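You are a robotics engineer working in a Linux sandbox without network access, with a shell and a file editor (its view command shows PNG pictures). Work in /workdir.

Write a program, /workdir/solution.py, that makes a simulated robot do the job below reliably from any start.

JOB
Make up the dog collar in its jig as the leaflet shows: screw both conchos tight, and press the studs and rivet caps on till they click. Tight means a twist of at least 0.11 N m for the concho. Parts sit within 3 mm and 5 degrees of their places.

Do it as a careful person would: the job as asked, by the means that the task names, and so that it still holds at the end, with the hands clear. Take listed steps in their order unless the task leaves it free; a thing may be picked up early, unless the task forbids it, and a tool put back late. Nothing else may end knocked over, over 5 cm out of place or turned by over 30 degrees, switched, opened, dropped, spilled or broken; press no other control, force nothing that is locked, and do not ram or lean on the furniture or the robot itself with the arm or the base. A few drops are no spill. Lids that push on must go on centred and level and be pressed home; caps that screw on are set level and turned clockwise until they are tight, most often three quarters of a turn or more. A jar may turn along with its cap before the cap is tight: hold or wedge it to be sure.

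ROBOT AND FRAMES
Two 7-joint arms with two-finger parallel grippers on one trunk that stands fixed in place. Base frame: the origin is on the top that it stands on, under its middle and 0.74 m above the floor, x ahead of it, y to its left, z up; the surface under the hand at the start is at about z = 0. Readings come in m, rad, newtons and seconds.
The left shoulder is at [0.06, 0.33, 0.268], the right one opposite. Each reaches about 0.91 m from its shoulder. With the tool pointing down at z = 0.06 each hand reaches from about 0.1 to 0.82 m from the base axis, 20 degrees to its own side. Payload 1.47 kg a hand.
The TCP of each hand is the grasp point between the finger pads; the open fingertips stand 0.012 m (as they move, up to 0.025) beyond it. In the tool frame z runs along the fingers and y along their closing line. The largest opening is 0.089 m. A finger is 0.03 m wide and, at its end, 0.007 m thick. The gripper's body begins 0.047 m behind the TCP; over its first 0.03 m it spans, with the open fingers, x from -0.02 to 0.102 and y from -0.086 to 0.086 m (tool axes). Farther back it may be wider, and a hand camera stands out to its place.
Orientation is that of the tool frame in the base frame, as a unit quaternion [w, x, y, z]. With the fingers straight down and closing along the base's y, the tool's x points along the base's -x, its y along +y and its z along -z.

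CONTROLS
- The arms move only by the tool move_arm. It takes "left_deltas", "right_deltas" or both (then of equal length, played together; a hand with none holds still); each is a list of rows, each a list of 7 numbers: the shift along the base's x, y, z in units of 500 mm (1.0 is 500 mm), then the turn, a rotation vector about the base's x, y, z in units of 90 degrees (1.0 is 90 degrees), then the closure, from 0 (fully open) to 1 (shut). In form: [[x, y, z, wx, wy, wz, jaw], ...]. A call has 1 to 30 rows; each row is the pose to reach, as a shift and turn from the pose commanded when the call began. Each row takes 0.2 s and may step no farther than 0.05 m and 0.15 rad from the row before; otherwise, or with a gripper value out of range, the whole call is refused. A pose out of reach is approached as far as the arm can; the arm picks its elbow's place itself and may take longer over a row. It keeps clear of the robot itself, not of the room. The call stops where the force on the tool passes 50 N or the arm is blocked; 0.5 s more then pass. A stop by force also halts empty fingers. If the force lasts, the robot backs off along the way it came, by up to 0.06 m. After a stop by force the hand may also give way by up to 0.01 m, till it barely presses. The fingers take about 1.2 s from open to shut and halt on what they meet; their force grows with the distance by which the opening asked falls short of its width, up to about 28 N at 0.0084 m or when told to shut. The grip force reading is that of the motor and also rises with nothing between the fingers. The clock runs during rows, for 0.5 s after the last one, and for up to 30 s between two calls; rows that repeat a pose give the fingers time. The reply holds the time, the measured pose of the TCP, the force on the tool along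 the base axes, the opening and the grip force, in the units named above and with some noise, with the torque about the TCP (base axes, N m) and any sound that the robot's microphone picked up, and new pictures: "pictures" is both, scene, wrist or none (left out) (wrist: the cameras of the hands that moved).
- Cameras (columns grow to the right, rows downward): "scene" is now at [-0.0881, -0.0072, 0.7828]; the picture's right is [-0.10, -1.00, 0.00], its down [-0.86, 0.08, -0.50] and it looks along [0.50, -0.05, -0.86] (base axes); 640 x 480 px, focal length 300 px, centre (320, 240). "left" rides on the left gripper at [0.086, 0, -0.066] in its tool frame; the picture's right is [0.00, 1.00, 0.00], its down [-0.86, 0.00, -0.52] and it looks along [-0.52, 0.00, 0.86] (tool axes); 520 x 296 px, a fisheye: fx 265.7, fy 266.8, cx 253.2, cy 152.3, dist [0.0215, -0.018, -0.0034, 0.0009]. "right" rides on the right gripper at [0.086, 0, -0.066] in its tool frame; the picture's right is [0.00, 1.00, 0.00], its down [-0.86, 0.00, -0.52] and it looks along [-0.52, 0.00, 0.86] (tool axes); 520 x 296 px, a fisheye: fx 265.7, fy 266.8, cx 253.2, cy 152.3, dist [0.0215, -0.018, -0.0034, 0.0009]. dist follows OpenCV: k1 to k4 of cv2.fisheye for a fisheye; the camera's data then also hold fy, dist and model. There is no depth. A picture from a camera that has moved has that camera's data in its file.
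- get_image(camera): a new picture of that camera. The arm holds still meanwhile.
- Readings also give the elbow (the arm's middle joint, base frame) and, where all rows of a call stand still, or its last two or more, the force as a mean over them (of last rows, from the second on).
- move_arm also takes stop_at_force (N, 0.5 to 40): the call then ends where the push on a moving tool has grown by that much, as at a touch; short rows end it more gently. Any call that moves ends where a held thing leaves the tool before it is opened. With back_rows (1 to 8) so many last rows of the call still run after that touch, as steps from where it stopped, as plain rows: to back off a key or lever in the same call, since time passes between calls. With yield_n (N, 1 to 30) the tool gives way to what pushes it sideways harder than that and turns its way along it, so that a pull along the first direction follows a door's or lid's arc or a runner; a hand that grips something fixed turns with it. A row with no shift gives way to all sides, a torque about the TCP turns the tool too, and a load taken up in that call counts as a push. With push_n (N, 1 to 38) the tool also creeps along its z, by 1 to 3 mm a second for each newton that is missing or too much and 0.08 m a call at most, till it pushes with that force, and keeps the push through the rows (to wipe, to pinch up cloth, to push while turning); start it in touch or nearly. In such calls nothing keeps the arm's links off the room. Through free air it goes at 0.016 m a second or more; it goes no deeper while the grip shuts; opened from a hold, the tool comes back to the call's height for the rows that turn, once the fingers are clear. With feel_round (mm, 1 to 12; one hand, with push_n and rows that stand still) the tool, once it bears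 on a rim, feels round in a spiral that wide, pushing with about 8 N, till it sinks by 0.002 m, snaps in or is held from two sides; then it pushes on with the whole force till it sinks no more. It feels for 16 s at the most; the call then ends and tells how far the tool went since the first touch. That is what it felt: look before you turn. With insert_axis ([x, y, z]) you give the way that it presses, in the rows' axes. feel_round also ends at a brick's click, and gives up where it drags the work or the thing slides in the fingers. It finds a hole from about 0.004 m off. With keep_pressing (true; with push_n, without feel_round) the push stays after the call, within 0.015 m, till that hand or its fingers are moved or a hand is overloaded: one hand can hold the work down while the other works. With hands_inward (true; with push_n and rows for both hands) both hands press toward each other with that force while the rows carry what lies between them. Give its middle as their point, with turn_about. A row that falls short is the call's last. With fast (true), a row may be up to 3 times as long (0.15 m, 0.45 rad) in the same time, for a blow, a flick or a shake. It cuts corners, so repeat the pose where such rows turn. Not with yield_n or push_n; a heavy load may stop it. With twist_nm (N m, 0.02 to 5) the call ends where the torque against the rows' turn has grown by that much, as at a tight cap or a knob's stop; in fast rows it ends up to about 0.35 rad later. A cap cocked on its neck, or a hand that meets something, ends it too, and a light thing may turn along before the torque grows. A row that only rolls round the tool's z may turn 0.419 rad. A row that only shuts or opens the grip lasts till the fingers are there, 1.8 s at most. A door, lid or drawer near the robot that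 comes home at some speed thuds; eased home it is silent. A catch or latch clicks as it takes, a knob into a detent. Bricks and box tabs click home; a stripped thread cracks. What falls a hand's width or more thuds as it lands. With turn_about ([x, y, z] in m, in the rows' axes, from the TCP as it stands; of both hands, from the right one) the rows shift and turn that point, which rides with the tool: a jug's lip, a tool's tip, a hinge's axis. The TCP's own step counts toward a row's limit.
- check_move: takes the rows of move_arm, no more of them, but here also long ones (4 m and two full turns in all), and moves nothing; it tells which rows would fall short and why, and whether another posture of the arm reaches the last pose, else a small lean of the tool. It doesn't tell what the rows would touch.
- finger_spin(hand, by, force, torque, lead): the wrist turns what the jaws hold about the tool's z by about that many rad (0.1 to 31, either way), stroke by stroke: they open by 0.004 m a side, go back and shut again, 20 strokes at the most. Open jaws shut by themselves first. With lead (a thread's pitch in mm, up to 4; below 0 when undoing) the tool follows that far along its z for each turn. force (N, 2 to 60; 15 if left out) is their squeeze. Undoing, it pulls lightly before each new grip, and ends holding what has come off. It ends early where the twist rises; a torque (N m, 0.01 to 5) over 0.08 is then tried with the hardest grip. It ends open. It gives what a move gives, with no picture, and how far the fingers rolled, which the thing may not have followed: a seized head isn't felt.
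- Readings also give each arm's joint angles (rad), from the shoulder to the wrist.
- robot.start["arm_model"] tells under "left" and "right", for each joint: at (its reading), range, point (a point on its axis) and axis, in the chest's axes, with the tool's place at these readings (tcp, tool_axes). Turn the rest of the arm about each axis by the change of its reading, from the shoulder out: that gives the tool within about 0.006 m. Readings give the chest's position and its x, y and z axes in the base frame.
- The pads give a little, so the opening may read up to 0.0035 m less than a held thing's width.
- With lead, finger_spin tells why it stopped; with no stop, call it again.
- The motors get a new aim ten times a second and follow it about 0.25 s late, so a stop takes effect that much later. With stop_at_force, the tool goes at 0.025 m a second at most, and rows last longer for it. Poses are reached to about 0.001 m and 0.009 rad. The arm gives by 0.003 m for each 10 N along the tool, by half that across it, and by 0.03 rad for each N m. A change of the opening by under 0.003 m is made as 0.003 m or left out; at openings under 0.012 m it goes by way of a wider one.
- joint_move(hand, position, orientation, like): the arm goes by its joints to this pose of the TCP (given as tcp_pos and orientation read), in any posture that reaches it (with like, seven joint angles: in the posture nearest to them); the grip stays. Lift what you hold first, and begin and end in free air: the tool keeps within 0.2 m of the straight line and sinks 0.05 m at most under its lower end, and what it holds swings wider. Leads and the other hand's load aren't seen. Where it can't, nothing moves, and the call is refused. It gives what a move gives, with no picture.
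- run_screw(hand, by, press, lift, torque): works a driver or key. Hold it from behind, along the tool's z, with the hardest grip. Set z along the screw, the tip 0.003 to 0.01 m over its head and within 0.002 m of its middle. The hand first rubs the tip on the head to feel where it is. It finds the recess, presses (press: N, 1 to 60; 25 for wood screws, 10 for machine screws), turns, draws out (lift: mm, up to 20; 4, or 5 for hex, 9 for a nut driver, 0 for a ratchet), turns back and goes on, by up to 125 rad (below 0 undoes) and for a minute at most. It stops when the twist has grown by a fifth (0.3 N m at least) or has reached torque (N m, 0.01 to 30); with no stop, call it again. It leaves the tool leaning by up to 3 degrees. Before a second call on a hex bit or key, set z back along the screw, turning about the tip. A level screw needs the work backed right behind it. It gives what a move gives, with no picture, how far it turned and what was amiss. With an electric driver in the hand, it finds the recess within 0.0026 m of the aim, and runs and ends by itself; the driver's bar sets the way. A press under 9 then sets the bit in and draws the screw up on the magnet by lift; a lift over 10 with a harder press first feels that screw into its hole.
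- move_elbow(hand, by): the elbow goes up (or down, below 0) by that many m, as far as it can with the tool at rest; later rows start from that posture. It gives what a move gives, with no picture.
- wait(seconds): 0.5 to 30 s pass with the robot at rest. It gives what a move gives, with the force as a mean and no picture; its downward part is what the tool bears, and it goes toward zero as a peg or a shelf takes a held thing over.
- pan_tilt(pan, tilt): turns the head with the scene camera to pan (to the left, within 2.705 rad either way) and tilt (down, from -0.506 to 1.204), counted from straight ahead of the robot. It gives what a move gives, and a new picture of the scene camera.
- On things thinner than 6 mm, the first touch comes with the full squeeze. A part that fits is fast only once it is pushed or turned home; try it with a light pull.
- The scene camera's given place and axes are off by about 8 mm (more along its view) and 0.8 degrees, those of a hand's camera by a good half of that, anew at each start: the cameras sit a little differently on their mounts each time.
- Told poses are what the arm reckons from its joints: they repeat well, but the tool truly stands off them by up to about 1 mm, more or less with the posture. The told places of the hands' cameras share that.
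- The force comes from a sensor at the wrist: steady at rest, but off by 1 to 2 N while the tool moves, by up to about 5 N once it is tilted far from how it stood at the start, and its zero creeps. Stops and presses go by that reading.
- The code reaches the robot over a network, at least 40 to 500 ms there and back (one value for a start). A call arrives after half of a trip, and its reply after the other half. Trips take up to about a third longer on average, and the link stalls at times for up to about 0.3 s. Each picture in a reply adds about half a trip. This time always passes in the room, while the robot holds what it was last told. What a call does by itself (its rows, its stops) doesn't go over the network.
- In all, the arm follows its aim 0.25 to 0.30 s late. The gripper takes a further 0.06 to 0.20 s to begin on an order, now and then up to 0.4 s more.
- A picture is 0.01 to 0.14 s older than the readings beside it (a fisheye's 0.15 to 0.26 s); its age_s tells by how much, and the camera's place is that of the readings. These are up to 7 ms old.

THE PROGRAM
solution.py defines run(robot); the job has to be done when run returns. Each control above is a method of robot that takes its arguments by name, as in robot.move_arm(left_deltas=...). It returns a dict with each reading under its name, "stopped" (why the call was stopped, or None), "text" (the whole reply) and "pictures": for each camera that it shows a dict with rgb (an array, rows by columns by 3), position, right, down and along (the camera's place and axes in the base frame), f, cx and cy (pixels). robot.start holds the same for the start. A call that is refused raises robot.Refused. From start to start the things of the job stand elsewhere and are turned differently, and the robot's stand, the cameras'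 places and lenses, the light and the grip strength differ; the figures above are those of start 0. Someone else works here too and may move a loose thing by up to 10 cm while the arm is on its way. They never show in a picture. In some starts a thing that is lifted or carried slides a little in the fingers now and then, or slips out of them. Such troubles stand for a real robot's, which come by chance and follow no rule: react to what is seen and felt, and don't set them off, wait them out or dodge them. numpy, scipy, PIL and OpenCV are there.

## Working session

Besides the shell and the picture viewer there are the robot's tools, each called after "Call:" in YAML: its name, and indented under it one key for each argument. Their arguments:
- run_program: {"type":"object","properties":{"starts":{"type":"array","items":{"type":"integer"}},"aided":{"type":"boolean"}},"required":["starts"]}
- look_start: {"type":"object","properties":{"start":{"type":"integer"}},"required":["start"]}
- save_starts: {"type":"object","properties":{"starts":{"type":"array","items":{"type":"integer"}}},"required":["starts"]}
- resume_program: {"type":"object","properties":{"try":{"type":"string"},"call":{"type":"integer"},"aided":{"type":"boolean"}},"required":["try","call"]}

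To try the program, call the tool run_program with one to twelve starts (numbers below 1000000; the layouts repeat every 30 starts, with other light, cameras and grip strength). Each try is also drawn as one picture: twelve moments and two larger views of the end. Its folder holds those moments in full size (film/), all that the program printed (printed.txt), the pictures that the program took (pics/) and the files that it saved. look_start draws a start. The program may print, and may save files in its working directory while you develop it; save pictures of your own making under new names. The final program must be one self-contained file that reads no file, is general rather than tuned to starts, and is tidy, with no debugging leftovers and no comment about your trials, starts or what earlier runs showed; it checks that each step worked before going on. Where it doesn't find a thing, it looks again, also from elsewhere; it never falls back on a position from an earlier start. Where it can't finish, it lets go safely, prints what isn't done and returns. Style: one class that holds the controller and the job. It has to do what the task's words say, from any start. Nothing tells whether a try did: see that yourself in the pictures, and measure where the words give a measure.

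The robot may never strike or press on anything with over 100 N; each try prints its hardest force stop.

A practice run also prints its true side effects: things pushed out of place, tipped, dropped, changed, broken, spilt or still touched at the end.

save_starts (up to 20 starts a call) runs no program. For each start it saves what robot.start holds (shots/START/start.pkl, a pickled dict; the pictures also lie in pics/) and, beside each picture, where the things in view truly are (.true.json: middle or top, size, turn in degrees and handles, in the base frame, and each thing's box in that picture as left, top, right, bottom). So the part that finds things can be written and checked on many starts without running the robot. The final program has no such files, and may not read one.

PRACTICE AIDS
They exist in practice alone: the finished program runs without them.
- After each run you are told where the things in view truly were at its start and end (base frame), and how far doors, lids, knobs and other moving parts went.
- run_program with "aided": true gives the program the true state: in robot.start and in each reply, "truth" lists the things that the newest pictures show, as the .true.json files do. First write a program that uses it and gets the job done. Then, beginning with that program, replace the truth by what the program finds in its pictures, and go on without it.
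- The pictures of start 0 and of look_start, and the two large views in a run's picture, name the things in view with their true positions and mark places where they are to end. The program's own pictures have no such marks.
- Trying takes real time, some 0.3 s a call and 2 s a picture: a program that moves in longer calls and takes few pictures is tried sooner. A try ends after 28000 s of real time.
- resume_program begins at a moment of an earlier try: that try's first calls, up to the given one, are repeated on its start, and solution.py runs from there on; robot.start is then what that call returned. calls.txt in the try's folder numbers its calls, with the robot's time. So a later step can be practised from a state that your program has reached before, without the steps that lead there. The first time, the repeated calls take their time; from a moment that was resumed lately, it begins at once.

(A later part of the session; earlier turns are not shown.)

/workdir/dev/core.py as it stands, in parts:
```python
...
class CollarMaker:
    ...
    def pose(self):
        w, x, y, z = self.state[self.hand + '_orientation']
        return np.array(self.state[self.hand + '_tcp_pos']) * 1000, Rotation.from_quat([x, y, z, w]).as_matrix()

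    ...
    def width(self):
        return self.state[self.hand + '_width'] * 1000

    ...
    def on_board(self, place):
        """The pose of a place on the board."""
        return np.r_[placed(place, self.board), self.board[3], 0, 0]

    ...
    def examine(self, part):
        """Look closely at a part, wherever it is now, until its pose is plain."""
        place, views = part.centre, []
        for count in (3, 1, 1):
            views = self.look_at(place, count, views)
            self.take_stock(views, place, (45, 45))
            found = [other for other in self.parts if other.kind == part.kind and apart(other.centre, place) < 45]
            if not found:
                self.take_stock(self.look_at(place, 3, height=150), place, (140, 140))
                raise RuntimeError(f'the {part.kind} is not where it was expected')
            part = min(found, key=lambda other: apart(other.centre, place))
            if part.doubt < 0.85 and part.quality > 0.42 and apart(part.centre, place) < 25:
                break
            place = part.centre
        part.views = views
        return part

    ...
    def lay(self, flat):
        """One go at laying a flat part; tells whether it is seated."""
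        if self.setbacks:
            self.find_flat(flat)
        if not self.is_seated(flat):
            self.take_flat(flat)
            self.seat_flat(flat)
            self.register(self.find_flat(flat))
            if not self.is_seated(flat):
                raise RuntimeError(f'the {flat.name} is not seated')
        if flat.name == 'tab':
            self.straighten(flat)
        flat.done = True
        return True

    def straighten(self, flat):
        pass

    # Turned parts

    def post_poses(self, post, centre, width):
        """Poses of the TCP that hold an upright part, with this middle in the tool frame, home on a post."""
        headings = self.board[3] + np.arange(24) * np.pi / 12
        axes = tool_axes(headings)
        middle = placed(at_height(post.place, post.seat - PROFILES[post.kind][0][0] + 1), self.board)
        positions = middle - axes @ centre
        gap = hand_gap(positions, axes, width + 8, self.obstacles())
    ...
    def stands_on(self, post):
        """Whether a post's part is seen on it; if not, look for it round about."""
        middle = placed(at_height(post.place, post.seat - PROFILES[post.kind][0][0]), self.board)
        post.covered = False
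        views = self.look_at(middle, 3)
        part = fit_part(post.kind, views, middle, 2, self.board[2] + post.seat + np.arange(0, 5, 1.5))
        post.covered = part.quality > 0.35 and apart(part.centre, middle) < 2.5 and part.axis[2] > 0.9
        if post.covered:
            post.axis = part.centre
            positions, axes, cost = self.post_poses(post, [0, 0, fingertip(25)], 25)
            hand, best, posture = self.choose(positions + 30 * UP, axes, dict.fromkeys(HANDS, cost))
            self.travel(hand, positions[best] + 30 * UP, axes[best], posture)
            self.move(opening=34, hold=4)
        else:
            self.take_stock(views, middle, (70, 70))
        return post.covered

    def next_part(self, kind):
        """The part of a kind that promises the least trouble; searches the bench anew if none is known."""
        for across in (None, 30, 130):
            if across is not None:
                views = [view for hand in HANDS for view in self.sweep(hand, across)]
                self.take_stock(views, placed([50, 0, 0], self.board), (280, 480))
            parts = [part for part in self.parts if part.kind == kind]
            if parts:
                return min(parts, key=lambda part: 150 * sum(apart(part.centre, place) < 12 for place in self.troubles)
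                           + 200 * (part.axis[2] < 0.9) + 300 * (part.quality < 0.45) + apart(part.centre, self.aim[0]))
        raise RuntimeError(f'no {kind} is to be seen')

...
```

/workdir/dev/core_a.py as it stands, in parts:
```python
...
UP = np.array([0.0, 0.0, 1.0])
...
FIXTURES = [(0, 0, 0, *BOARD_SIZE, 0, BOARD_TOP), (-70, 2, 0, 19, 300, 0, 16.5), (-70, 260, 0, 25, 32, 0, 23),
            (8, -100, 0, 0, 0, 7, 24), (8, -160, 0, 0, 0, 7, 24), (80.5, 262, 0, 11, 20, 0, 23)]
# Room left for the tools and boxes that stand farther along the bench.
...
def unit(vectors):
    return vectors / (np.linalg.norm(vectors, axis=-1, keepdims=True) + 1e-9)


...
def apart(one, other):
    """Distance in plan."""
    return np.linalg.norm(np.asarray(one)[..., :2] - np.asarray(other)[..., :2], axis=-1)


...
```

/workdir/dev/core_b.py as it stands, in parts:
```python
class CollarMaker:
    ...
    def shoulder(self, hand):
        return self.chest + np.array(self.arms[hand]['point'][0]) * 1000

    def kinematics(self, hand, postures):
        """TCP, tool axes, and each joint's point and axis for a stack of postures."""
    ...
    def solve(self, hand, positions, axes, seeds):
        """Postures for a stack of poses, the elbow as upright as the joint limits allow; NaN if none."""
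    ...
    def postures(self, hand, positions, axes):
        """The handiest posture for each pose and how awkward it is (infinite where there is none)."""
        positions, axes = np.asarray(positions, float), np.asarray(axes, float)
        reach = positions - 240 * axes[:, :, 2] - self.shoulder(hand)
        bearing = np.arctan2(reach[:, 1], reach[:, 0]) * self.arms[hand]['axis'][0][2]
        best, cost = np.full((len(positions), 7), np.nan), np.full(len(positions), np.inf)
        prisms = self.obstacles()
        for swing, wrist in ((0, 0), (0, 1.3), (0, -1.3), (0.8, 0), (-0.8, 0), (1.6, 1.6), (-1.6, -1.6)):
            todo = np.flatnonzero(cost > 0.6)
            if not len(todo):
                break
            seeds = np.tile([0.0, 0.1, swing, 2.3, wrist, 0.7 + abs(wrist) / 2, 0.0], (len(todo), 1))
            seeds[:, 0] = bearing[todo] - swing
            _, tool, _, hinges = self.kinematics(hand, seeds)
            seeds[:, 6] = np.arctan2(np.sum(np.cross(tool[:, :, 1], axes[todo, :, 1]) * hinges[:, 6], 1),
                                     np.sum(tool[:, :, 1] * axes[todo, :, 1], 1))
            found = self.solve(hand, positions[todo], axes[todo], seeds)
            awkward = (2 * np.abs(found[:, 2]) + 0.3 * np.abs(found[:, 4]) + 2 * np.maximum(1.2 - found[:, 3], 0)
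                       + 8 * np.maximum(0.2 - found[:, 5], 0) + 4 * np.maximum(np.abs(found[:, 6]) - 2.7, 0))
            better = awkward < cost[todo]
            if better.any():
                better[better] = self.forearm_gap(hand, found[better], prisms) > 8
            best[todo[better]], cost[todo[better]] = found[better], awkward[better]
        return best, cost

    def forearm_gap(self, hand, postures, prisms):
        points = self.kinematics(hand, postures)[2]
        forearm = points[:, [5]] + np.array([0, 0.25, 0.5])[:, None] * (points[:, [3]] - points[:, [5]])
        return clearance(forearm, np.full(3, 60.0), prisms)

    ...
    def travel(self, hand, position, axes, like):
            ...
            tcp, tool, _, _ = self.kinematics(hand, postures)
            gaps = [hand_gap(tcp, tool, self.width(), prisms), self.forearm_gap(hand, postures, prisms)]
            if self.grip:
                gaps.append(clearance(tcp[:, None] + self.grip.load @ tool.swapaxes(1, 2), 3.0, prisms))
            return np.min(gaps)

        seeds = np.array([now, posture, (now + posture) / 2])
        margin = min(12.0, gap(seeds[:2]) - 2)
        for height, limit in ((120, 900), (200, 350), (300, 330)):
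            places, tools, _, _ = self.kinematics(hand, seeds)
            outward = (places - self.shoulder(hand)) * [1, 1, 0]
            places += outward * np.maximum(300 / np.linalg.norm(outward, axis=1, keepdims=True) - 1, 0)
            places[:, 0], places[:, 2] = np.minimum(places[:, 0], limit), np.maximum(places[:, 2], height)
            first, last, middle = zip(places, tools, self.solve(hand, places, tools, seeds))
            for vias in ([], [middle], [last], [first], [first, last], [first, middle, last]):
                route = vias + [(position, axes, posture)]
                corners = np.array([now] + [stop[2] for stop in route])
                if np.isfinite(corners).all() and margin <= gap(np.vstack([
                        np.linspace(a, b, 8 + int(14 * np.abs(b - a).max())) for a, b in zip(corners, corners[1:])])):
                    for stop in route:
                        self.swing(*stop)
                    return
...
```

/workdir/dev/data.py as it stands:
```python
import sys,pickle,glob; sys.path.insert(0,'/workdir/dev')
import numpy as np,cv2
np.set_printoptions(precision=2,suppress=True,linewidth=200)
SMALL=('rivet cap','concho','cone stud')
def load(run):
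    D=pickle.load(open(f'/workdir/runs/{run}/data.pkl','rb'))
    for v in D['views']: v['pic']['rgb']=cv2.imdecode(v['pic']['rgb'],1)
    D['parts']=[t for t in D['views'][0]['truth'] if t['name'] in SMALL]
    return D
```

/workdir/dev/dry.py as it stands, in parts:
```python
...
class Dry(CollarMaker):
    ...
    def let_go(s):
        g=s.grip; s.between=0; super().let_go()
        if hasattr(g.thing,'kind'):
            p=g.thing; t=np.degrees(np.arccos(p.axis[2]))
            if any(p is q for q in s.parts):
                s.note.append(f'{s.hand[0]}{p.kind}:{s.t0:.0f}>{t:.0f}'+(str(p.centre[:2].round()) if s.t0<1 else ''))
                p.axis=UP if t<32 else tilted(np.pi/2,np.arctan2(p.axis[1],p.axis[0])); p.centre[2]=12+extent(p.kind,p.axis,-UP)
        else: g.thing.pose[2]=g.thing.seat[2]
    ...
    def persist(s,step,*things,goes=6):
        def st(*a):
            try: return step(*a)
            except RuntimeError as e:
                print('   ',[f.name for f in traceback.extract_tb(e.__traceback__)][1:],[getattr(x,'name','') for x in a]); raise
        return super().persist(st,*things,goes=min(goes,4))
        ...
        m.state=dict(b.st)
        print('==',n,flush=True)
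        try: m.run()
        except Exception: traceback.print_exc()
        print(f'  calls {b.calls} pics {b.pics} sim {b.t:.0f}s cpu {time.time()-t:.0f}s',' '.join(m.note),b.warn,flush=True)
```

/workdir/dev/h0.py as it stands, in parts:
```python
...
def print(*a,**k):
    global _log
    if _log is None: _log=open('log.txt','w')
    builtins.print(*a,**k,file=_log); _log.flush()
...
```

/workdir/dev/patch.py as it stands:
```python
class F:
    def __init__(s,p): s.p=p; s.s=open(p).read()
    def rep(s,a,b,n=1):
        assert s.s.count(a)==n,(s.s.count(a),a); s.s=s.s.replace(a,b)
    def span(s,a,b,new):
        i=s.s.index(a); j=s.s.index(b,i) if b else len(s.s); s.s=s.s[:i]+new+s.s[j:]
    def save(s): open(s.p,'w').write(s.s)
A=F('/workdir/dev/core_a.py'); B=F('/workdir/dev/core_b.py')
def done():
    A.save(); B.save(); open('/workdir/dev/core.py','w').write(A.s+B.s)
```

```bash
cd /workdir/dev && cat > /tmp/p.py <<'EOF'
from patch import *
A.rep("(80.5, 262, 0, 11, 20, 0, 23)","(80.5, 262, 0, 7, 16, 0, 21)")
done()
EOF
./py /tmp/p.py; (timeout 570 ./py dry.py 0 0 1 2 3 4 5 6 7 8 > /tmp/d1.txt 2>&1 &  timeout 570 ./py dry.py 0 15 16 17 21 27 28 29 12 > /tmp/d2.txt 2>&1; wait); cat /tmp/d1.txt /tmp/d2.txt | cut -c1-400
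```

```text
== 0
The collar is made up.
  calls 540 pics 124 sim 876s cpu 51s rconcho:38>25 lstud:90>22 rstud:90>22 rstud:119>89 rstud:90>22 rstud:90>22 rstud:90>22 rstud:90>90 rstud:90>22 []
== 1
    ['fasten', 'take_part'] ['stud on post 9']
Setback: out of the reach of the left arm take stud [ -60. -320.   19.] tilt 90.
    ['fasten', 'take_part'] ['stud on post 10']
Setback: out of the reach of the left arm take stud [ -60. -320.   19.] tilt 90.
    ['fasten', 'take_part'] ['stud on post 10']
Setback: out of the reach of the left arm take stud [ -60. -320.   19.] tilt 90.
    ['fasten', 'take_part'] ['stud on post 10']
Setback: out of the reach of the left arm take stud [ -60. -320.   19.] tilt 90.
    ['fasten', 'examine', 'look_at', 'travel'] ['stud on post 10']
Setback: no clear route for the left arm.
Not done: stud on post 10.
  calls 465 pics 115 sim 761s cpu 41s lstud:90>22 rstud:90>22 rstud:92>24 lstud:90>22 lstud:90>21 []
== 2
    ['fasten', 'take_part'] ['concho on post 3']
Setback: out of the reach of the left arm take concho [ -10. -313.   19.] tilt 0.
    ['fasten', 'examine', 'look_at', 'travel'] ['concho on post 8']
Setback: no clear route for the left arm.
    ['fasten', 'examine', 'look_at', 'travel'] ['concho on post 8']
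Setback: no clear route for the left arm.
    ['fasten', 'examine', 'look_at', 'travel'] ['concho on post 8']
Setback: no clear route for the left arm.
    ['fasten', 'take_part'] ['concho on post 8']
Setback: out of the reach of the left arm take concho [ -10. -313.   19.] tilt 0.
Not done: concho on post 8.
  calls 514 pics 121 sim 850s cpu 50s lconcho:33>16 rstud:90>27 rstud:90>22 lstud:90>22 rstud:118>40 rstud:90>22 rstud:90>90 rstud:90>22 []
== 3
    ['fasten', 'take_part'] ['stud on post 10']
Setback: no clear route for the right arm take stud [ -56. -395.    7.] tilt 90.
    ['fasten', 'set_down', 'travel'] ['stud on post 10']
Setback: no clear route for the right arm.
The collar is made up.
  calls 521 pics 119 sim 845s cpu 50s rstud:90>22 rstud:90>90 rstud:90>22 lstud:90>25 lstud:90>22 lstud:90>22 rstud:90>22 []
== 4
Traceback (most recent call last):
  File "/workdir/dev/dry.py", line 93, in <module>
    try: m.run()
         ~~~~~^^
  File "/workdir/dev/core.py", line 1397, in run
    self.work()
    ~~~~~~~~~^^
  File "/workdir/dev/core.py", line 1389, in work
    if not (self.persist(self.survey, goes=3) and self.persist(self.lay, self.strap)):
            ~~~~~~~~~~~~^^^^^^^^^^^^^^^^^^^^^
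  File "/workdir/dev/dry.py", line 86, in persist
    return super().persist(st,*things,goes=min(goes,4))
           ~~~~~~~~~~~~~~~^^^^^^^^^^^^^^^^^^^^^^^^^^^^^
  File "/workdir/dev/core.py", line 1376, in persist
    if step(*things):
       ~~~~^^^^^^^^^
  File "/workdir/dev/dry.py", line 83, in st
    try: return step(*a)
                ~~~~^^^^
  File "/workdir/dev/dry.py", line 47, in survey
    t=g('leaflet')[0]; s.leaflet=np.r_[np.array(t['centre'][:2])*1000,0,np.radians(t['yaw']+90),0,0]
      ~~~~~~~~~~~~^^^
IndexError: list index out of range
  calls 4 pics 0 sim 7s cpu 0s  []
== 5
The collar is made up.
  calls 496 pics 116 sim 795s cpu 42s rstud:90>22 rstud:90>17 lstud:90>22 lstud:90>90 lstud:90>22 rstud:90>22 rstud:90>17 []
== 6
    ['fasten', 'take_part'] ['stud on post 9']
Setback: no hand can get there take stud [   7. -346.    6.] tilt 119.
The collar is made up.
  calls 520 pics 123 sim 835s cpu 46s rstud:90>22 lstud:90>22 lstud:90>22 lstud:90>21 rstud:90>90 rstud:90>22 rstud:119>100 rstud:90>22 []
== 7
The collar is made up.
  calls 524 pics 120 sim 846s cpu 46s rcap:0>0[375.  95.] rstud:90>90 rstud:90>22 rstud:90>22 rstud:90>27 rstud:90>22 rstud:90>90 lstud:90>22 []
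== 8
Traceback (most recent call last):
  File "/workdir/dev/dry.py", line 93, in <module>
    try: m.run()
         ~~~~~^^
  File "/workdir/dev/core.py", line 1397, in run
    self.work()
    ~~~~~~~~~^^
  File "/workdir/dev/core.py", line 1389, in work
    if not (self.persist(self.survey, goes=3) and self.persist(self.lay, self.strap)):
            ~~~~~~~~~~~~^^^^^^^^^^^^^^^^^^^^^
  File "/workdir/dev/dry.py", line 86, in persist
    return super().persist(st,*things,goes=min(goes,4))
           ~~~~~~~~~~~~~~~^^^^^^^^^^^^^^^^^^^^^^^^^^^^^
  File "/workdir/dev/core.py", line 1376, in persist
    if step(*things):
       ~~~~^^^^^^^^^
  File "/workdir/dev/dry.py", line 83, in st
    try: return step(*a)
                ~~~~^^^^
  File "/workdir/dev/dry.py", line 47, in survey
    t=g('leaflet')[0]; s.leaflet=np.r_[np.array(t['centre'][:2])*1000,0,np.radians(t['yaw']+90),0,0]
      ~~~~~~~~~~~~^^^
IndexError: list index out of range
  calls 4 pics 0 sim 7s cpu 0s  []
== 15
    ['fasten', 'take_part'] ['concho on post 8']
Setback: out of the reach of the left arm take concho [  78. -280.   19.] tilt 0.
    ['fasten', 'take_part'] ['concho on post 8']
Setback: out of the reach of the left arm take concho [  78. -280.   19.] tilt 0.
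    ['fasten', 'take_part'] ['concho on post 8']
Setback: out of the reach of the left arm take concho [  78. -280.   19.] tilt 0.
    ['fasten', 'take_part'] ['concho on post 8']
Setback: out of the reach of the left arm take concho [  78. -280.   19.] tilt 0.
Not done: concho on post 8.
  calls 503 pics 123 sim 832s cpu 49s lstud:90>22 rstud:90>90 rstud:90>22 rstud:90>22 lstud:90>22 rstud:90>22 rstud:90>22 []
== 16
The collar is made up.
  calls 516 pics 120 sim 827s cpu 41s rcap:0>0[425. -77.] rstud:90>22 rstud:90>22 rstud:90>22 rstud:90>17 rstud:90>22 rstud:154>96 rstud:90>22 []
== 17
The collar is made up.
  calls 531 pics 124 sim 856s cpu 48s rconcho:32>22 rstud:90>22 rstud:118>91 rstud:90>22 rstud:90>22 rstud:90>22 rstud:90>90 rstud:90>22 rstud:90>22 []
== 21
The collar is made up.
  calls 502 pics 116 sim 817s cpu 47s lconcho:36>15 lstud:90>22 lstud:90>22 lstud:90>27 rstud:90>22 rstud:90>22 rstud:90>22 []
== 27
Traceback (most recent call last):
  File "/workdir/dev/dry.py", line 93, in <module>
    try: m.run()
         ~~~~~^^
  File "/workdir/dev/core.py", line 1397, in run
    self.work()
    ~~~~~~~~~^^
  File "/workdir/dev/core.py", line 1389, in work
    if not (self.persist(self.survey, goes=3) and self.persist(self.lay, self.strap)):
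            ~~~~~~~~~~~~^^^^^^^^^^^^^^^^^^^^^
  File "/workdir/dev/dry.py", line 86, in persist
    return super().persist(st,*things,goes=min(goes,4))
           ~~~~~~~~~~~~~~~^^^^^^^^^^^^^^^^^^^^^^^^^^^^^
  File "/workdir/dev/core.py", line 1376, in persist
    if step(*things):
       ~~~~^^^^^^^^^
  File "/workdir/dev/dry.py", line 83, in st
    try: return step(*a)
                ~~~~^^^^
  File "/workdir/dev/dry.py", line 47, in survey
    t=g('leaflet')[0]; s.leaflet=np.r_[np.array(t['centre'][:2])*1000,0,np.radians(t['yaw']+90),0,0]
      ~~~~~~~~~~~~^^^
IndexError: list index out of range
  calls 4 pics 0 sim 7s cpu 0s  []
== 28
The collar is made up.
  calls 556 pics 128 sim 897s cpu 54s rconcho:164>91 rconcho:90>22 lstud:90>22 lstud:90>22 lstud:90>90 lstud:90>22 rstud:90>22 rstud:90>22 rstud:90>90 rstud:90>22 []
== 29
Traceback (most recent call last):
  File "/workdir/dev/dry.py", line 93, in <module>
    try: m.run()
         ~~~~~^^
  File "/workdir/dev/core.py", line 1397, in run
    self.work()
    ~~~~~~~~~^^
  File "/workdir/dev/core.py", line 1389, in work
    if not (self.persist(self.survey, goes=3) and self.persist(self.lay, self.strap)):
            ~~~~~~~~~~~~^^^^^^^^^^^^^^^^^^^^^
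  File "/workdir/dev/dry.py", line 86, in persist
    return super().persist(st,*things,goes=min(goes,4))
           ~~~~~~~~~~~~~~~^^^^^^^^^^^^^^^^^^^^^^^^^^^^^
  File "/workdir/dev/core.py", line 1376, in persist
    if step(*things):
       ~~~~^^^^^^^^^
  File "/workdir/dev/dry.py", line 83, in st
    try: return step(*a)
                ~~~~^^^^
  File "/workdir/dev/dry.py", line 47, in survey
    t=g('leaflet')[0]; s.leaflet=np.r_[np.array(t['centre'][:2])*1000,0,np.radians(t['yaw']+90),0,0]
      ~~~~~~~~~~~~^^^
IndexError: list index out of range
  calls 4 pics 0 sim 7s cpu 0s  []
== 12
Traceback (most recent call last):
  File "/workdir/dev/dry.py", line 93, in <module>
    try: m.run()
         ~~~~~^^
  File "/workdir/dev/core.py", line 1397, in run
    self.work()
    ~~~~~~~~~^^
  File "/workdir/dev/core.py", line 1389, in work
    if not (self.persist(self.survey, goes=3) and self.persist(self.lay, self.strap)):
            ~~~~~~~~~~~~^^^^^^^^^^^^^^^^^^^^^
  File "/workdir/dev/dry.py", line 86, in persist
    return super().persist(st,*things,goes=min(goes,4))
           ~~~~~~~~~~~~~~~^^^^^^^^^^^^^^^^^^^^^^^^^^^^^
  File "/workdir/dev/core.py", line 1376, in persist
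    if step(*things):
       ~~~~^^^^^^^^^
  File "/workdir/dev/dry.py", line 83, in st
    try: return step(*a)
                ~~~~^^^^
  File "/workdir/dev/dry.py", line 47, in survey
    t=g('leaflet')[0]; s.leaflet=np.r_[np.array(t['centre'][:2])*1000,0,np.radians(t['yaw']+90),0,0]
      ~~~~~~~~~~~~^^^
IndexError: list index out of range
  calls 4 pics 0 sim 7s cpu 0s  []
```

```bash
cd /workdir/dev && cat > /tmp/p.py <<'EOF'
from patch import *
B.rep('''        """The handiest posture for each pose and how awkward it is (infinite where there is none)."""''',
'''        """The handiest posture for each pose, from which the hand can also rise, and how awkward it is."""''')
B.rep('''                better[better] = self.forearm_gap(hand, found[better], prisms) > 8
''','''                risen = self.solve(hand, positions[todo[better]] + 50 * UP, axes[todo[better]], found[better])
                better[better] = (self.forearm_gap(hand, found[better], prisms) > 8) & np.isfinite(risen[:, 0])
''')
B.span("        for height, limit in ((120","            first, last, middle =",'''        for height, reach, limit in ((120, 680, 900), (200, 560, 350), (300, 480, 330)):
            places, tools, _, _ = self.kinematics(hand, seeds)
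            outward = (places - self.shoulder(hand)) * [1, 1, 0]
            places += unit(outward) * np.clip(apart(outward, 0 * UP), 300, reach)[:, None] - outward
            places[:, 0], places[:, 2] = np.minimum(places[:, 0], limit), np.maximum(places[:, 2], height)
''')
done()
s=open('dry.py').read()
s=s.replace("t=g('leaflet')[0];","t=(g('leaflet')+[dict(centre=(s.board[:3]+[285,50,0])/1000,yaw=-90)])[0];")
s=s.replace("traceback.print_exc()","print(traceback.format_exc()[-500:])")
s=s.replace("print('   ',[f.name for f in traceback.extract_tb(e.__traceback__)][1:],[getattr(x,'name','') for x in a]); raise","print('   ',*[f.name for f in traceback.extract_tb(e.__traceback__)][1:],*[getattr(x,'name','') for x in a],end=' '); raise")
s=s.replace("print('==',n,flush=True)","print('==',n,end=' ')")
s=s.replace("f'{s.hand[0]}{p.kind}:","f'{s.hand[0]}{p.kind[:2]}").replace("{s.t0:.0f}>{t:.0f}'+","{s.t0:.0f}>{t:.0f}'+")
open('dry.py','w').write(s)
EOF
./py /tmp/p.py; (timeout 570 ./py dry.py 0 1 2 3 4 6 8 9 10 > /tmp/d1.txt 2>&1 &  timeout 570 ./py dry.py 0 15 27 29 12 11 13 14 18 > /tmp/d2.txt 2>&1; wait); cat /tmp/d1.txt /tmp/d2.txt | cut -c1-300
```

```text
== 1 The collar is made up.
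  calls 480 pics 112 sim 781s cpu 47s lst90>22 rst90>22 rst92>24 lst90>22 lst90>27 lst90>21 []
== 2 The collar is made up.
  calls 529 pics 120 sim 865s cpu 57s lco33>10 rst90>27 rst90>22 lst90>22 rst118>40 rst90>22 rst90>90 rst90>22 []
== 3     fasten take_part stud on post 10 Setback: no clear route for the right arm take stud [ -56. -395.    7.] tilt 90.
    fasten set_down travel stud on post 10 Setback: no clear route for the right arm.
The collar is made up.
  calls 521 pics 119 sim 845s cpu 58s rst90>22 rst90>90 rst90>22 lst90>25 lst90>22 lst90>22 rst90>22 []
== 4 The collar is made up.
  calls 510 pics 120 sim 820s cpu 52s rco37>17 rst118>92 rst90>22 rst90>90 rst90>22 rst90>90 rst90>22 rst90>22 []
== 6     fasten take_part stud on post 9 Setback: no hand can get there take stud [   7. -346.    6.] tilt 119.
The collar is made up.
  calls 520 pics 123 sim 835s cpu 53s rst90>22 lst90>22 lst90>22 lst90>21 rst90>90 rst90>22 rst119>100 rst90>22 []
== 8 The collar is made up.
  calls 535 pics 124 sim 859s cpu 50s rca0>0[413.  67.] rst90>22 rst90>90 rst90>22 lst92>19 lst90>22 lst119>89 lst90>22 lst90>22 []
== 9 The collar is made up.
  calls 482 pics 112 sim 783s cpu 46s rst90>22 rst90>17 rst90>22 rst90>22 lst90>22 lst90>22 []
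== 10 The collar is made up.
  calls 523 pics 120 sim 847s cpu 48s rst118>40 rst90>22 rst90>22 rst90>90 rst90>22 rst90>22 rst90>22 rst90>22 []
== 15 The collar is made up.
  calls 508 pics 116 sim 833s cpu 53s rst90>22 rst90>90 rst90>22 lst90>22 lst90>22 rst90>22 rst90>22 []
== 27 The collar is made up.
  calls 541 pics 124 sim 867s cpu 56s rca88>20 lco164>101 lco90>22 rst90>90 rst90>22 lst90>22 lst90>22 rst90>22 rst90>22 []
== 29 The collar is made up.
  calls 605 pics 140 sim 971s cpu 68s rco32>22 rco164>115 rco90>22 rst90>22 rst90>22 rst90>90 rst90>22 rst118>91 rst90>22 rst90>90 rst90>22 rst119>89 rst90>22 []
== 12 The collar is made up.
  calls 543 pics 124 sim 880s cpu 59s rca88>88 rca90>22 rst90>22 rst90>22 rst90>90 rst90>22 rst90>22 rst90>22 rst90>22 []
== 11 The collar is made up.
  calls 541 pics 124 sim 864s cpu 55s rca0>0[425.  95.] rst90>92 rst90>22 rst90>22 rst90>22 rst90>22 rst90>22 rst118>40 rst90>22 []
== 13 The collar is made up.
  calls 527 pics 120 sim 863s cpu 55s rst90>22 rst90>32 rst90>17 lst90>21 lst90>21 rst90>90 rst90>25 rst90>22 []
== 14 The collar is made up.
  calls 529 pics 124 sim 843s cpu 49s rst90>90 rst90>22 rst90>17 rst90>90 rst90>22 rst90>17 rst90>22 rst90>32 rst90>22 []
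== 18 The collar is made up.
  calls 464 pics 108 sim 748s cpu 36s rst90>22 lst90>22 lst90>22 lst90>88 rst90>22 []
```

```bash
cd /workdir/dev && df -h /workdir | tail -1; du -sh ../runs; cat > /tmp/q.py <<'EOF'
from data import *
D=load('012_start30'); import glob
fs=sorted(glob.glob('/workdir/runs/012_start30/pics/*.png')); print(len(fs),len(D['views']),fs[3:6])
for f in fs[3:6]:
    im=cv2.imread(f)
    print([ (k,np.abs(im[...,::-1].astype(int)-v['pic']['rgb']).max(),np.abs(im.astype(int)-v['pic']['rgb']).max()) for k,v in enumerate(D['views'][:3]) if v['pic']['rgb'].shape==im.shape])
EOF
./py /tmp/q.py
cat > wrap.py <<'EOF'
"""dev only: runs core with a recorder, a log and saved states"""
import sys,os,pickle,time,traceback,shutil,json
import numpy as np, core
from core import *
np.set_printoptions(precision=1,suppress=True,linewidth=220)
KIND={'rivet cap':'cap','concho':'concho','cone stud':'stud'}
LOG=[None]
def log(*a): print(*a,file=LOG[0],flush=True)
class Rec:
    def __init__(s,r,n=0):
        s._r=r; s.start=r.start; s.Refused=r.Refused; s.f=open('rec.pkl','wb'); s.n=n; s.truth=r.start.get('truth') or []; s.last=r.start
        s.dump('start',{},r.start)
    def dump(s,name,kw,o):
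        o=dict(o)
        if 'pictures' in o: o['pictures']={c:{k:v for k,v in p.items() if k!='rgb'} for c,p in o['pictures'].items()}
        pickle.dump((s.n,name,kw,o),s.f); s.f.flush()
    def __getattr__(s,name):
        fn=getattr(s._r,name)
        def call(**kw):
            s.n+=1
            try: o=fn(**kw)
            except s.Refused as e:
                s.dump(name,kw,{'refused':str(e)}); log('   REFUSED',s.n,name,e); raise
            if o.get('truth') and o.get('pictures'): s.truth=o['truth']
            s.last=o; s.dump(name,kw,o)
            odd=[l for l in o['text'].split('\n') if not l.startswith(('time','left_','right_','chest','head','truth','picture'))]
            if odd and (o['stopped'] or 'heard' in o['text'] or 'reach' in o['text'] or name=='finger_spin'):
                h=kw.get('hand') or ('left' if 'left_deltas' in kw else 'right')
                log('   .',s.n,name,np.array(o[h+'_tcp_pos'])*1000,o[h+'_wrist_force'],' | '.join(odd)[:230])
            return o
        return call
def show(x):
    if hasattr(x,'axis') and hasattr(x,'centre') and hasattr(x,'kind'):
        return f'<{x.kind} {x.centre} tilt {np.degrees(np.arccos(np.clip(x.axis[2],-1,1))):.0f} az {np.degrees(np.arctan2(x.axis[1],x.axis[0])):.0f} q {getattr(x,"quality",0):.2f} d {getattr(x,"doubt",0):.2f}>'
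    return getattr(x,'name','')
def pose6(p): return f'{p[:3]} {np.degrees(p[3:])}'
class Dev(CollarMaker):
    resumed=False
    def truth_of(s,thing):
        T=s.robot.truth
        if hasattr(thing,'kind'): c=thing.centre; T=[t for t in T if t['name'] in KIND]
        else: c=thing.pose[:3]; T=[t for t in T if thing.name in t['name']]
        if not T: return ''
        t=min(T,key=lambda t:apart(np.array(t['centre'])*1000,c))
        return f"TRUE {KIND.get(t['name'],'')} {np.array(t['centre'])*1000} tilt {t['tilt']} yaw {t['yaw']} err {c-np.array(t['centre'])*1000}"
    def persist(s,step,*things,goes=6):
        if s.resumed and (not things or things[0].done): return True
        def st(*a):
            with open(f'state_{s.robot.n:04d}.pkl','wb') as f: pickle.dump({k:v for k,v in s.__dict__.items() if k not in('robot','state')},f)
            log(f'== {s.robot.n} t={s.state["time"]:.0f} cpu={time.process_time():.0f}',step.__name__,*map(show,a))
            try: return step(*a)
            except RuntimeError as e:
                log('!! SETBACK',s.robot.n,*[f.name for f in traceback.extract_tb(e.__traceback__)][1:],e); raise
        r=super().persist(st,*things,goes=goes)
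        if not r: log('!! GAVE UP',*map(show,things))
        if things and things[0].name==CFG.get('until'): raise SystemExit
        return r
    def survey(s):
        r=super().survey(); log(' board',pose6(s.board),'leaflet',pose6(s.leaflet),'mounts',*[np.r_[m[:3],np.degrees(m[3:])] for m in s.mounts.values()])
        for p in s.parts+s.spools: log('  ',show(p))
        return r
    def examine(s,part):
        p=super().examine(part); log(' examined',s.robot.n,show(p),s.truth_of(p)); return p
    def find_flat(s,f):
        r=super().find_flat(f); log(' found',s.robot.n,f.name,pose6(f.pose),s.truth_of(f),'seat',s.on_board(f.seat)[:3]); return r
    def register(s,v):
        b=s.board.copy(); super().register(v); log(' register',s.robot.n,pose6(s.board),'change',pose6(s.board-b))
    def close_on(s,p,a,w):
        try: super().close_on(p,a,w)
        finally: log(' closed',s.robot.n,s.hand,'aim',p,'at',s.pose()[0],'x',np.round(a[:,0],2).tolist(),f'width {s.width():.1f} for {w:.1f}')
    def feel_onto(s,p,a,above,entered):
        n=s.robot.n; r=super().feel_onto(p,a,above,entered); log(' felt',s.robot.n,r,'calls',s.robot.n-n,'aim',p,'at',s.pose()[0],f'entered<{entered:.1f}','grip',s.grip and s.grip.centre); return r
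    def let_go(s):
        g=s.grip; p,a=s.pose(); super().let_go(); log(' let go',s.robot.n,'at',p,f'lean {np.degrees(np.arcsin(a[2,0])):.0f}',show(g.thing),'F',s.state[s.hand+'_wrist_force'])
    def take_part(s,part,post):
        super().take_part(part,post); g=s.grip; log(' holds',g.centre,np.round(g.axis,2).tolist(),'direct',g.direct,f'margin {g.margin}')
    def stands_on(s,post):
        r=super().stands_on(post); log(' stands_on',r); return r
    def press(s,post):
        c=s.clicked; r=super().press(post); log(' pressed',s.robot.n,r,'clicked before',c); return r
CFG=json.load(open('/workdir/dev/cfg.json'))
def spy(name):
    f=getattr(core,name)
    def g(*a,**k):
        r=f(*a,**k); 
        if name=='fit_drawings': log('    fit',*[m.tone for m in a[0]],len(a[1]),f'q {r[1]:.2f}','moved',pose6(r[0]-a[2]))
        if name=='fit_mount': log(f'    mount q {r[2]:.2f}',pose6(r[1]))
        return r
    setattr(core,name,g)
def run(robot):
    LOG[0]=open('log.txt','w'); shutil.copy('/workdir/dev/core.py','core_used.txt'); spy('fit_drawings'); spy('fit_mount')
    if CFG.get('state'):
        m=Dev.__new__(Dev); m.__dict__.update(pickle.load(open(CFG['state'],'rb'))); m.robot=Rec(robot,int(CFG['state'][-8:-4])); m.state=robot.start; m.resumed=True
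    else: m=Dev(Rec(robot))
    try: m.run()
    except SystemExit: pass
    except Exception: log(traceback.format_exc()); print(traceback.format_exc()[-600:])
    log('END',m.robot.n,m.state['time'],time.process_time())
EOF
echo '{}' > cfg.json
cat > /tmp/p.py <<'EOF'
from patch import *
B.rep("part.quality > 0.42","part.quality > 0.3")
B.rep("part.quality < 0.45","part.quality < 0.25")
B.rep("part.quality > 0.35 and","part.quality > 0.2 and")
B.rep("        part.views = views\n","")
B.span("        if flat.name == 'tab':\n            self.straighten","        flat.done = True","")
B.span("    def straighten(","    # Turned parts","")
done()
EOF
./py /tmp/p.py
cat > ../solution.py <<'EOF'
import sys; sys.path.insert(0,'/workdir/dev')
from wrap import run
EOF
```

```text
/dev/vda        252G  2.4G   79G   3% /
668M	../runs
61 58 ['/workdir/runs/012_start30/pics/006_scene.png', '/workdir/runs/012_start30/pics/009_right.png', '/workdir/runs/012_start30/pics/011_right.png']
[(0, np.int64(0), np.int64(121))]
[(1, np.int64(0), np.int64(134)), (2, np.int64(221), np.int64(243))]
[(1, np.int64(221), np.int64(243)), (2, np.int64(0), np.int64(144))]
```

Call:
run_program:
  starts: [9,18]
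  aided: true

```text
start 9: the program ran to its end; ended at 2893 s after 1525 calls; force stops 0; side effects: none; picture: runs/014_start9/film.png
truly, at the start (base frame, m): tan face strap middle [0.363, -0.005, 0.024], turned -90.0 degrees; brass collar plate middle [0.288, 0.07, 0.022], turned -90.0 degrees; red rosette middle [0.288, -0.105, 0.023], turned -90.0 degrees; red rosette middle [0.288, -0.165, 0.023], turned -90.0 degrees; lead ring tab middle [0.361, 0.257, 0.036], turned -90.0 degrees; rivet cap middle [0.413, -0.03, 0.006], turned 15.0 degrees; rivet cap middle [0.421, 0.082, 0.006], turned -172.0 degrees; concho middle [0.314, 0.0, 0.019], turned 5.0 degrees; concho middle [0.411, -0.233, 0.007], turned -83.0 degrees; cone stud middle [0.331, 0.312, 0.019], turned -64.0 degrees; cone stud middle [0.294, 0.253, 0.019], turned 39.0 degrees; cone stud middle [0.451, 0.252, 0.007], turned 144.0 degrees; cone stud middle [0.26, -0.314, 0.019], turned -85.0 degrees; cone stud middle [0.319, -0.234, 0.019], turned 77.0 degrees; cone stud middle [0.298, -0.306, 0.019], turned 159.0 degrees; collar leaflet middle [0.559, -0.005, 0.133], turned -90.0 degrees
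truly, at the end (base frame, m): tan face strap middle [0.211, 0.011, 0.018], turned -90.0 degrees; brass collar plate middle [0.212, 0.01, 0.021], turned -90.0 degrees; red rosette middle [0.211, 0.106, 0.021], turned -90.0 degrees; red rosette middle [0.211, -0.086, 0.021], turned -90.0 degrees; lead ring tab middle [0.21, 0.186, 0.034], turned -88.0 degrees; rivet cap middle [0.211, 0.034, 0.028], turned 36.0 degrees; rivet cap middle [0.211, -0.014, 0.028], turned -177.0 degrees; concho middle [0.211, 0.106, 0.029], turned 12.0 degrees; concho middle [0.211, -0.086, 0.029], turned 0.0 degrees; cone stud middle [0.211, 0.144, 0.029], turned -146.0 degrees; cone stud middle [0.211, 0.176, 0.034], turned 155.0 degrees; cone stud middle [0.211, -0.156, 0.029], turned 173.0 degrees; cone stud middle [0.211, -0.124, 0.029], turned -53.0 degrees; cone stud middle [0.211, 0.068, 0.029], turned 19.0 degrees; cone stud middle [0.211, -0.048, 0.03], turned -7.0 degrees; clamp bolt middle [0.205, -0.574, 0.03], turned -36.0 degrees
Setback: the stud on post 1 is not fast.
Setback: the stud on post 1 is not fast.
Setback: the stud on post 1 is not fast.
Setback: the stud on post 1 is not fast.
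Setback: the stud on post 1 is not fast.
Setback: the stud on post 1 is not fast.
Setback: the stud on post 1 is not fast.
Setback: the stud on post 1 is not fast.
Setback: joint_move was refused: it found no way there; nothing moved.
Setback: the stud does not go onto its post.
Setback: no hand can get there.
Setback: the stud does not go onto its post.
Setback: no hand can get there.
Setback: the stud on post 7 is not fast.
Setback: the stud on post 7 is not fast.
Setback: joint_move was refused: it found no way there; nothing moved.
Setback: joint_move was refused: it found no way there; nothing moved.
Setback: the stud does not go onto its post.
Setback: the stud does not go onto its post.
Setback: joint_move was refused: it found no way there; nothing moved.
Setback: the stud does not go onto its post.
Setback: the stud does not go onto its post.
Setback: the stud does not go onto its post.
Setback: the stud does not go onto its post.
Not done: stud on post 1, stud on post 7.

start 18: the program ran to its end; ended at 4229 s after 2403 calls; force stops 0; side effects: none; picture: runs/014_start18/film.png
truly, at the start (base frame, m): tan face strap middle [0.363, -0.055, 0.024], turned -90.0 degrees; brass collar plate middle [0.288, 0.02, 0.022], turned -90.0 degrees; red rosette middle [0.288, -0.155, 0.023], turned -90.0 degrees; red rosette middle [0.288, -0.215, 0.023], turned -90.0 degrees; lead ring tab middle [0.361, 0.207, 0.036], turned -90.0 degrees; rivet cap middle [0.439, 0.156, 0.006], turned 66.0 degrees; rivet cap middle [0.326, -0.101, 0.018], turned -84.0 degrees; concho middle [0.418, -0.132, 0.007], turned -46.0 degrees; concho middle [0.332, -0.317, 0.019], turned -166.0 degrees; cone stud middle [0.32, 0.239, 0.019], turned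 -18.0 degrees; cone stud middle [0.413, 0.084, 0.009], turned -8.0 degrees; cone stud middle [0.315, -0.045, 0.019], turned 160.0 degrees; cone stud middle [0.288, -0.27, 0.021], turned 90.0 degrees; cone stud middle [0.259, -0.279, 0.019], turned -15.0 degrees; cone stud middle [0.412, -0.272, 0.007], turned 142.0 degrees; collar leaflet middle [0.556, -0.001, 0.133], turned -90.0 degrees
truly, at the end (base frame, m): tan face strap middle [0.211, -0.037, 0.018], turned -90.0 degrees; brass collar plate middle [0.212, -0.038, 0.021], turned -90.0 degrees; red rosette middle [0.212, 0.058, 0.021], turned -90.0 degrees; red rosette middle [0.211, -0.134, 0.021], turned -90.0 degrees; lead ring tab middle [0.213, 0.138, 0.034], turned -90.0 degrees; rivet cap middle [0.212, -0.062, 0.028], turned 82.0 degrees; rivet cap middle [0.212, -0.014, 0.028], turned -4.0 degrees; concho middle [0.212, 0.058, 0.029], turned -135.0 degrees; concho middle [0.211, -0.134, 0.029], turned -134.0 degrees; cone stud middle [0.212, 0.096, 0.029], turned -178.0 degrees; cone stud middle [0.212, 0.128, 0.033], turned -99.0 degrees; cone stud middle [0.316, -0.075, 0.019], turned -164.0 degrees; cone stud middle [0.212, 0.02, 0.03], turned 163.0 degrees; cone stud middle [0.211, -0.204, 0.03], turned 48.0 degrees; cone stud middle [0.211, -0.172, 0.03], turned -26.0 degrees; clamp bolt middle [0.205, -0.624, 0.03], turned -36.0 degrees
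y there; nothing moved.
Setback: joint_move was refused: it found no way there; nothing moved.
Setback: joint_move was refused: it found no way there; nothing moved.
Setback: joint_move was refused: it found no way there; nothing moved.
Setback: joint_move was refused: it found no way there; nothing moved.
Setback: joint_move was refused: it found no way there; nothing moved.
Setback: joint_move was refused: it found no way there; nothing moved.
Setback: joint_move was refused: it found no way there; nothing moved.
Setback: joint_move was refused: it found no way there; nothing moved.
Setback: joint_move was refused: it found no way there; nothing moved.
Setback: joint_move was refused: it found no way there; nothing moved.
Setback: joint_move was refused: it found no way there; nothing moved.
Setback: joint_move was refused: it found no way there; nothing moved.
Setback: joint_move was refused: it found no way there; nothing moved.
Setback: joint_move was refused: it found no way there; nothing moved.
Setback: joint_move was refused: it found no way there; nothing moved.
Setback: joint_move was refused: it found no way there; nothing moved.
Setback: joint_move was refused: it found no way there; nothing moved.
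Setback: joint_move was refused: it found no way there; nothing moved.
Setback: joint_move was refused: it found no way there; nothing moved.
Setback: joint_move was refused: it found no way there; nothing moved.
Setback: joint_move was refused: it found no way there; nothing moved.
Setback: joint_move was refused: it found no way there; nothing moved.
Setback: joint_move was refused: it found no way there; nothing moved.
Setback: joint_move was refused: it found no way there; nothing moved.
Setback: the stud on post 9 is not fast.
Setback: no hand can get there.
Setback: the stud does not go onto its post.
Setback: the stud does not go onto its post.
Setback: the stud does not go onto its post.
Setback: the stud does not go onto its post.
Setback: the stud does not go onto its post.
Setback: the stud does not go onto its post.
Setback: the stud does not go onto its post.
Setback: joint_move was refused: it found no way there; nothing moved.
Setback: the stud on post 10 is not fast.
Setback: the stud does not go onto its post.
Setback: the stud does not go onto its post.
Setback: the stud does not go onto its post.
Setback: the stud does not go onto its post.
Not done: stud on post 2, stud on post 4, stud on post 7, stud on post 9, stud on post 10.
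```

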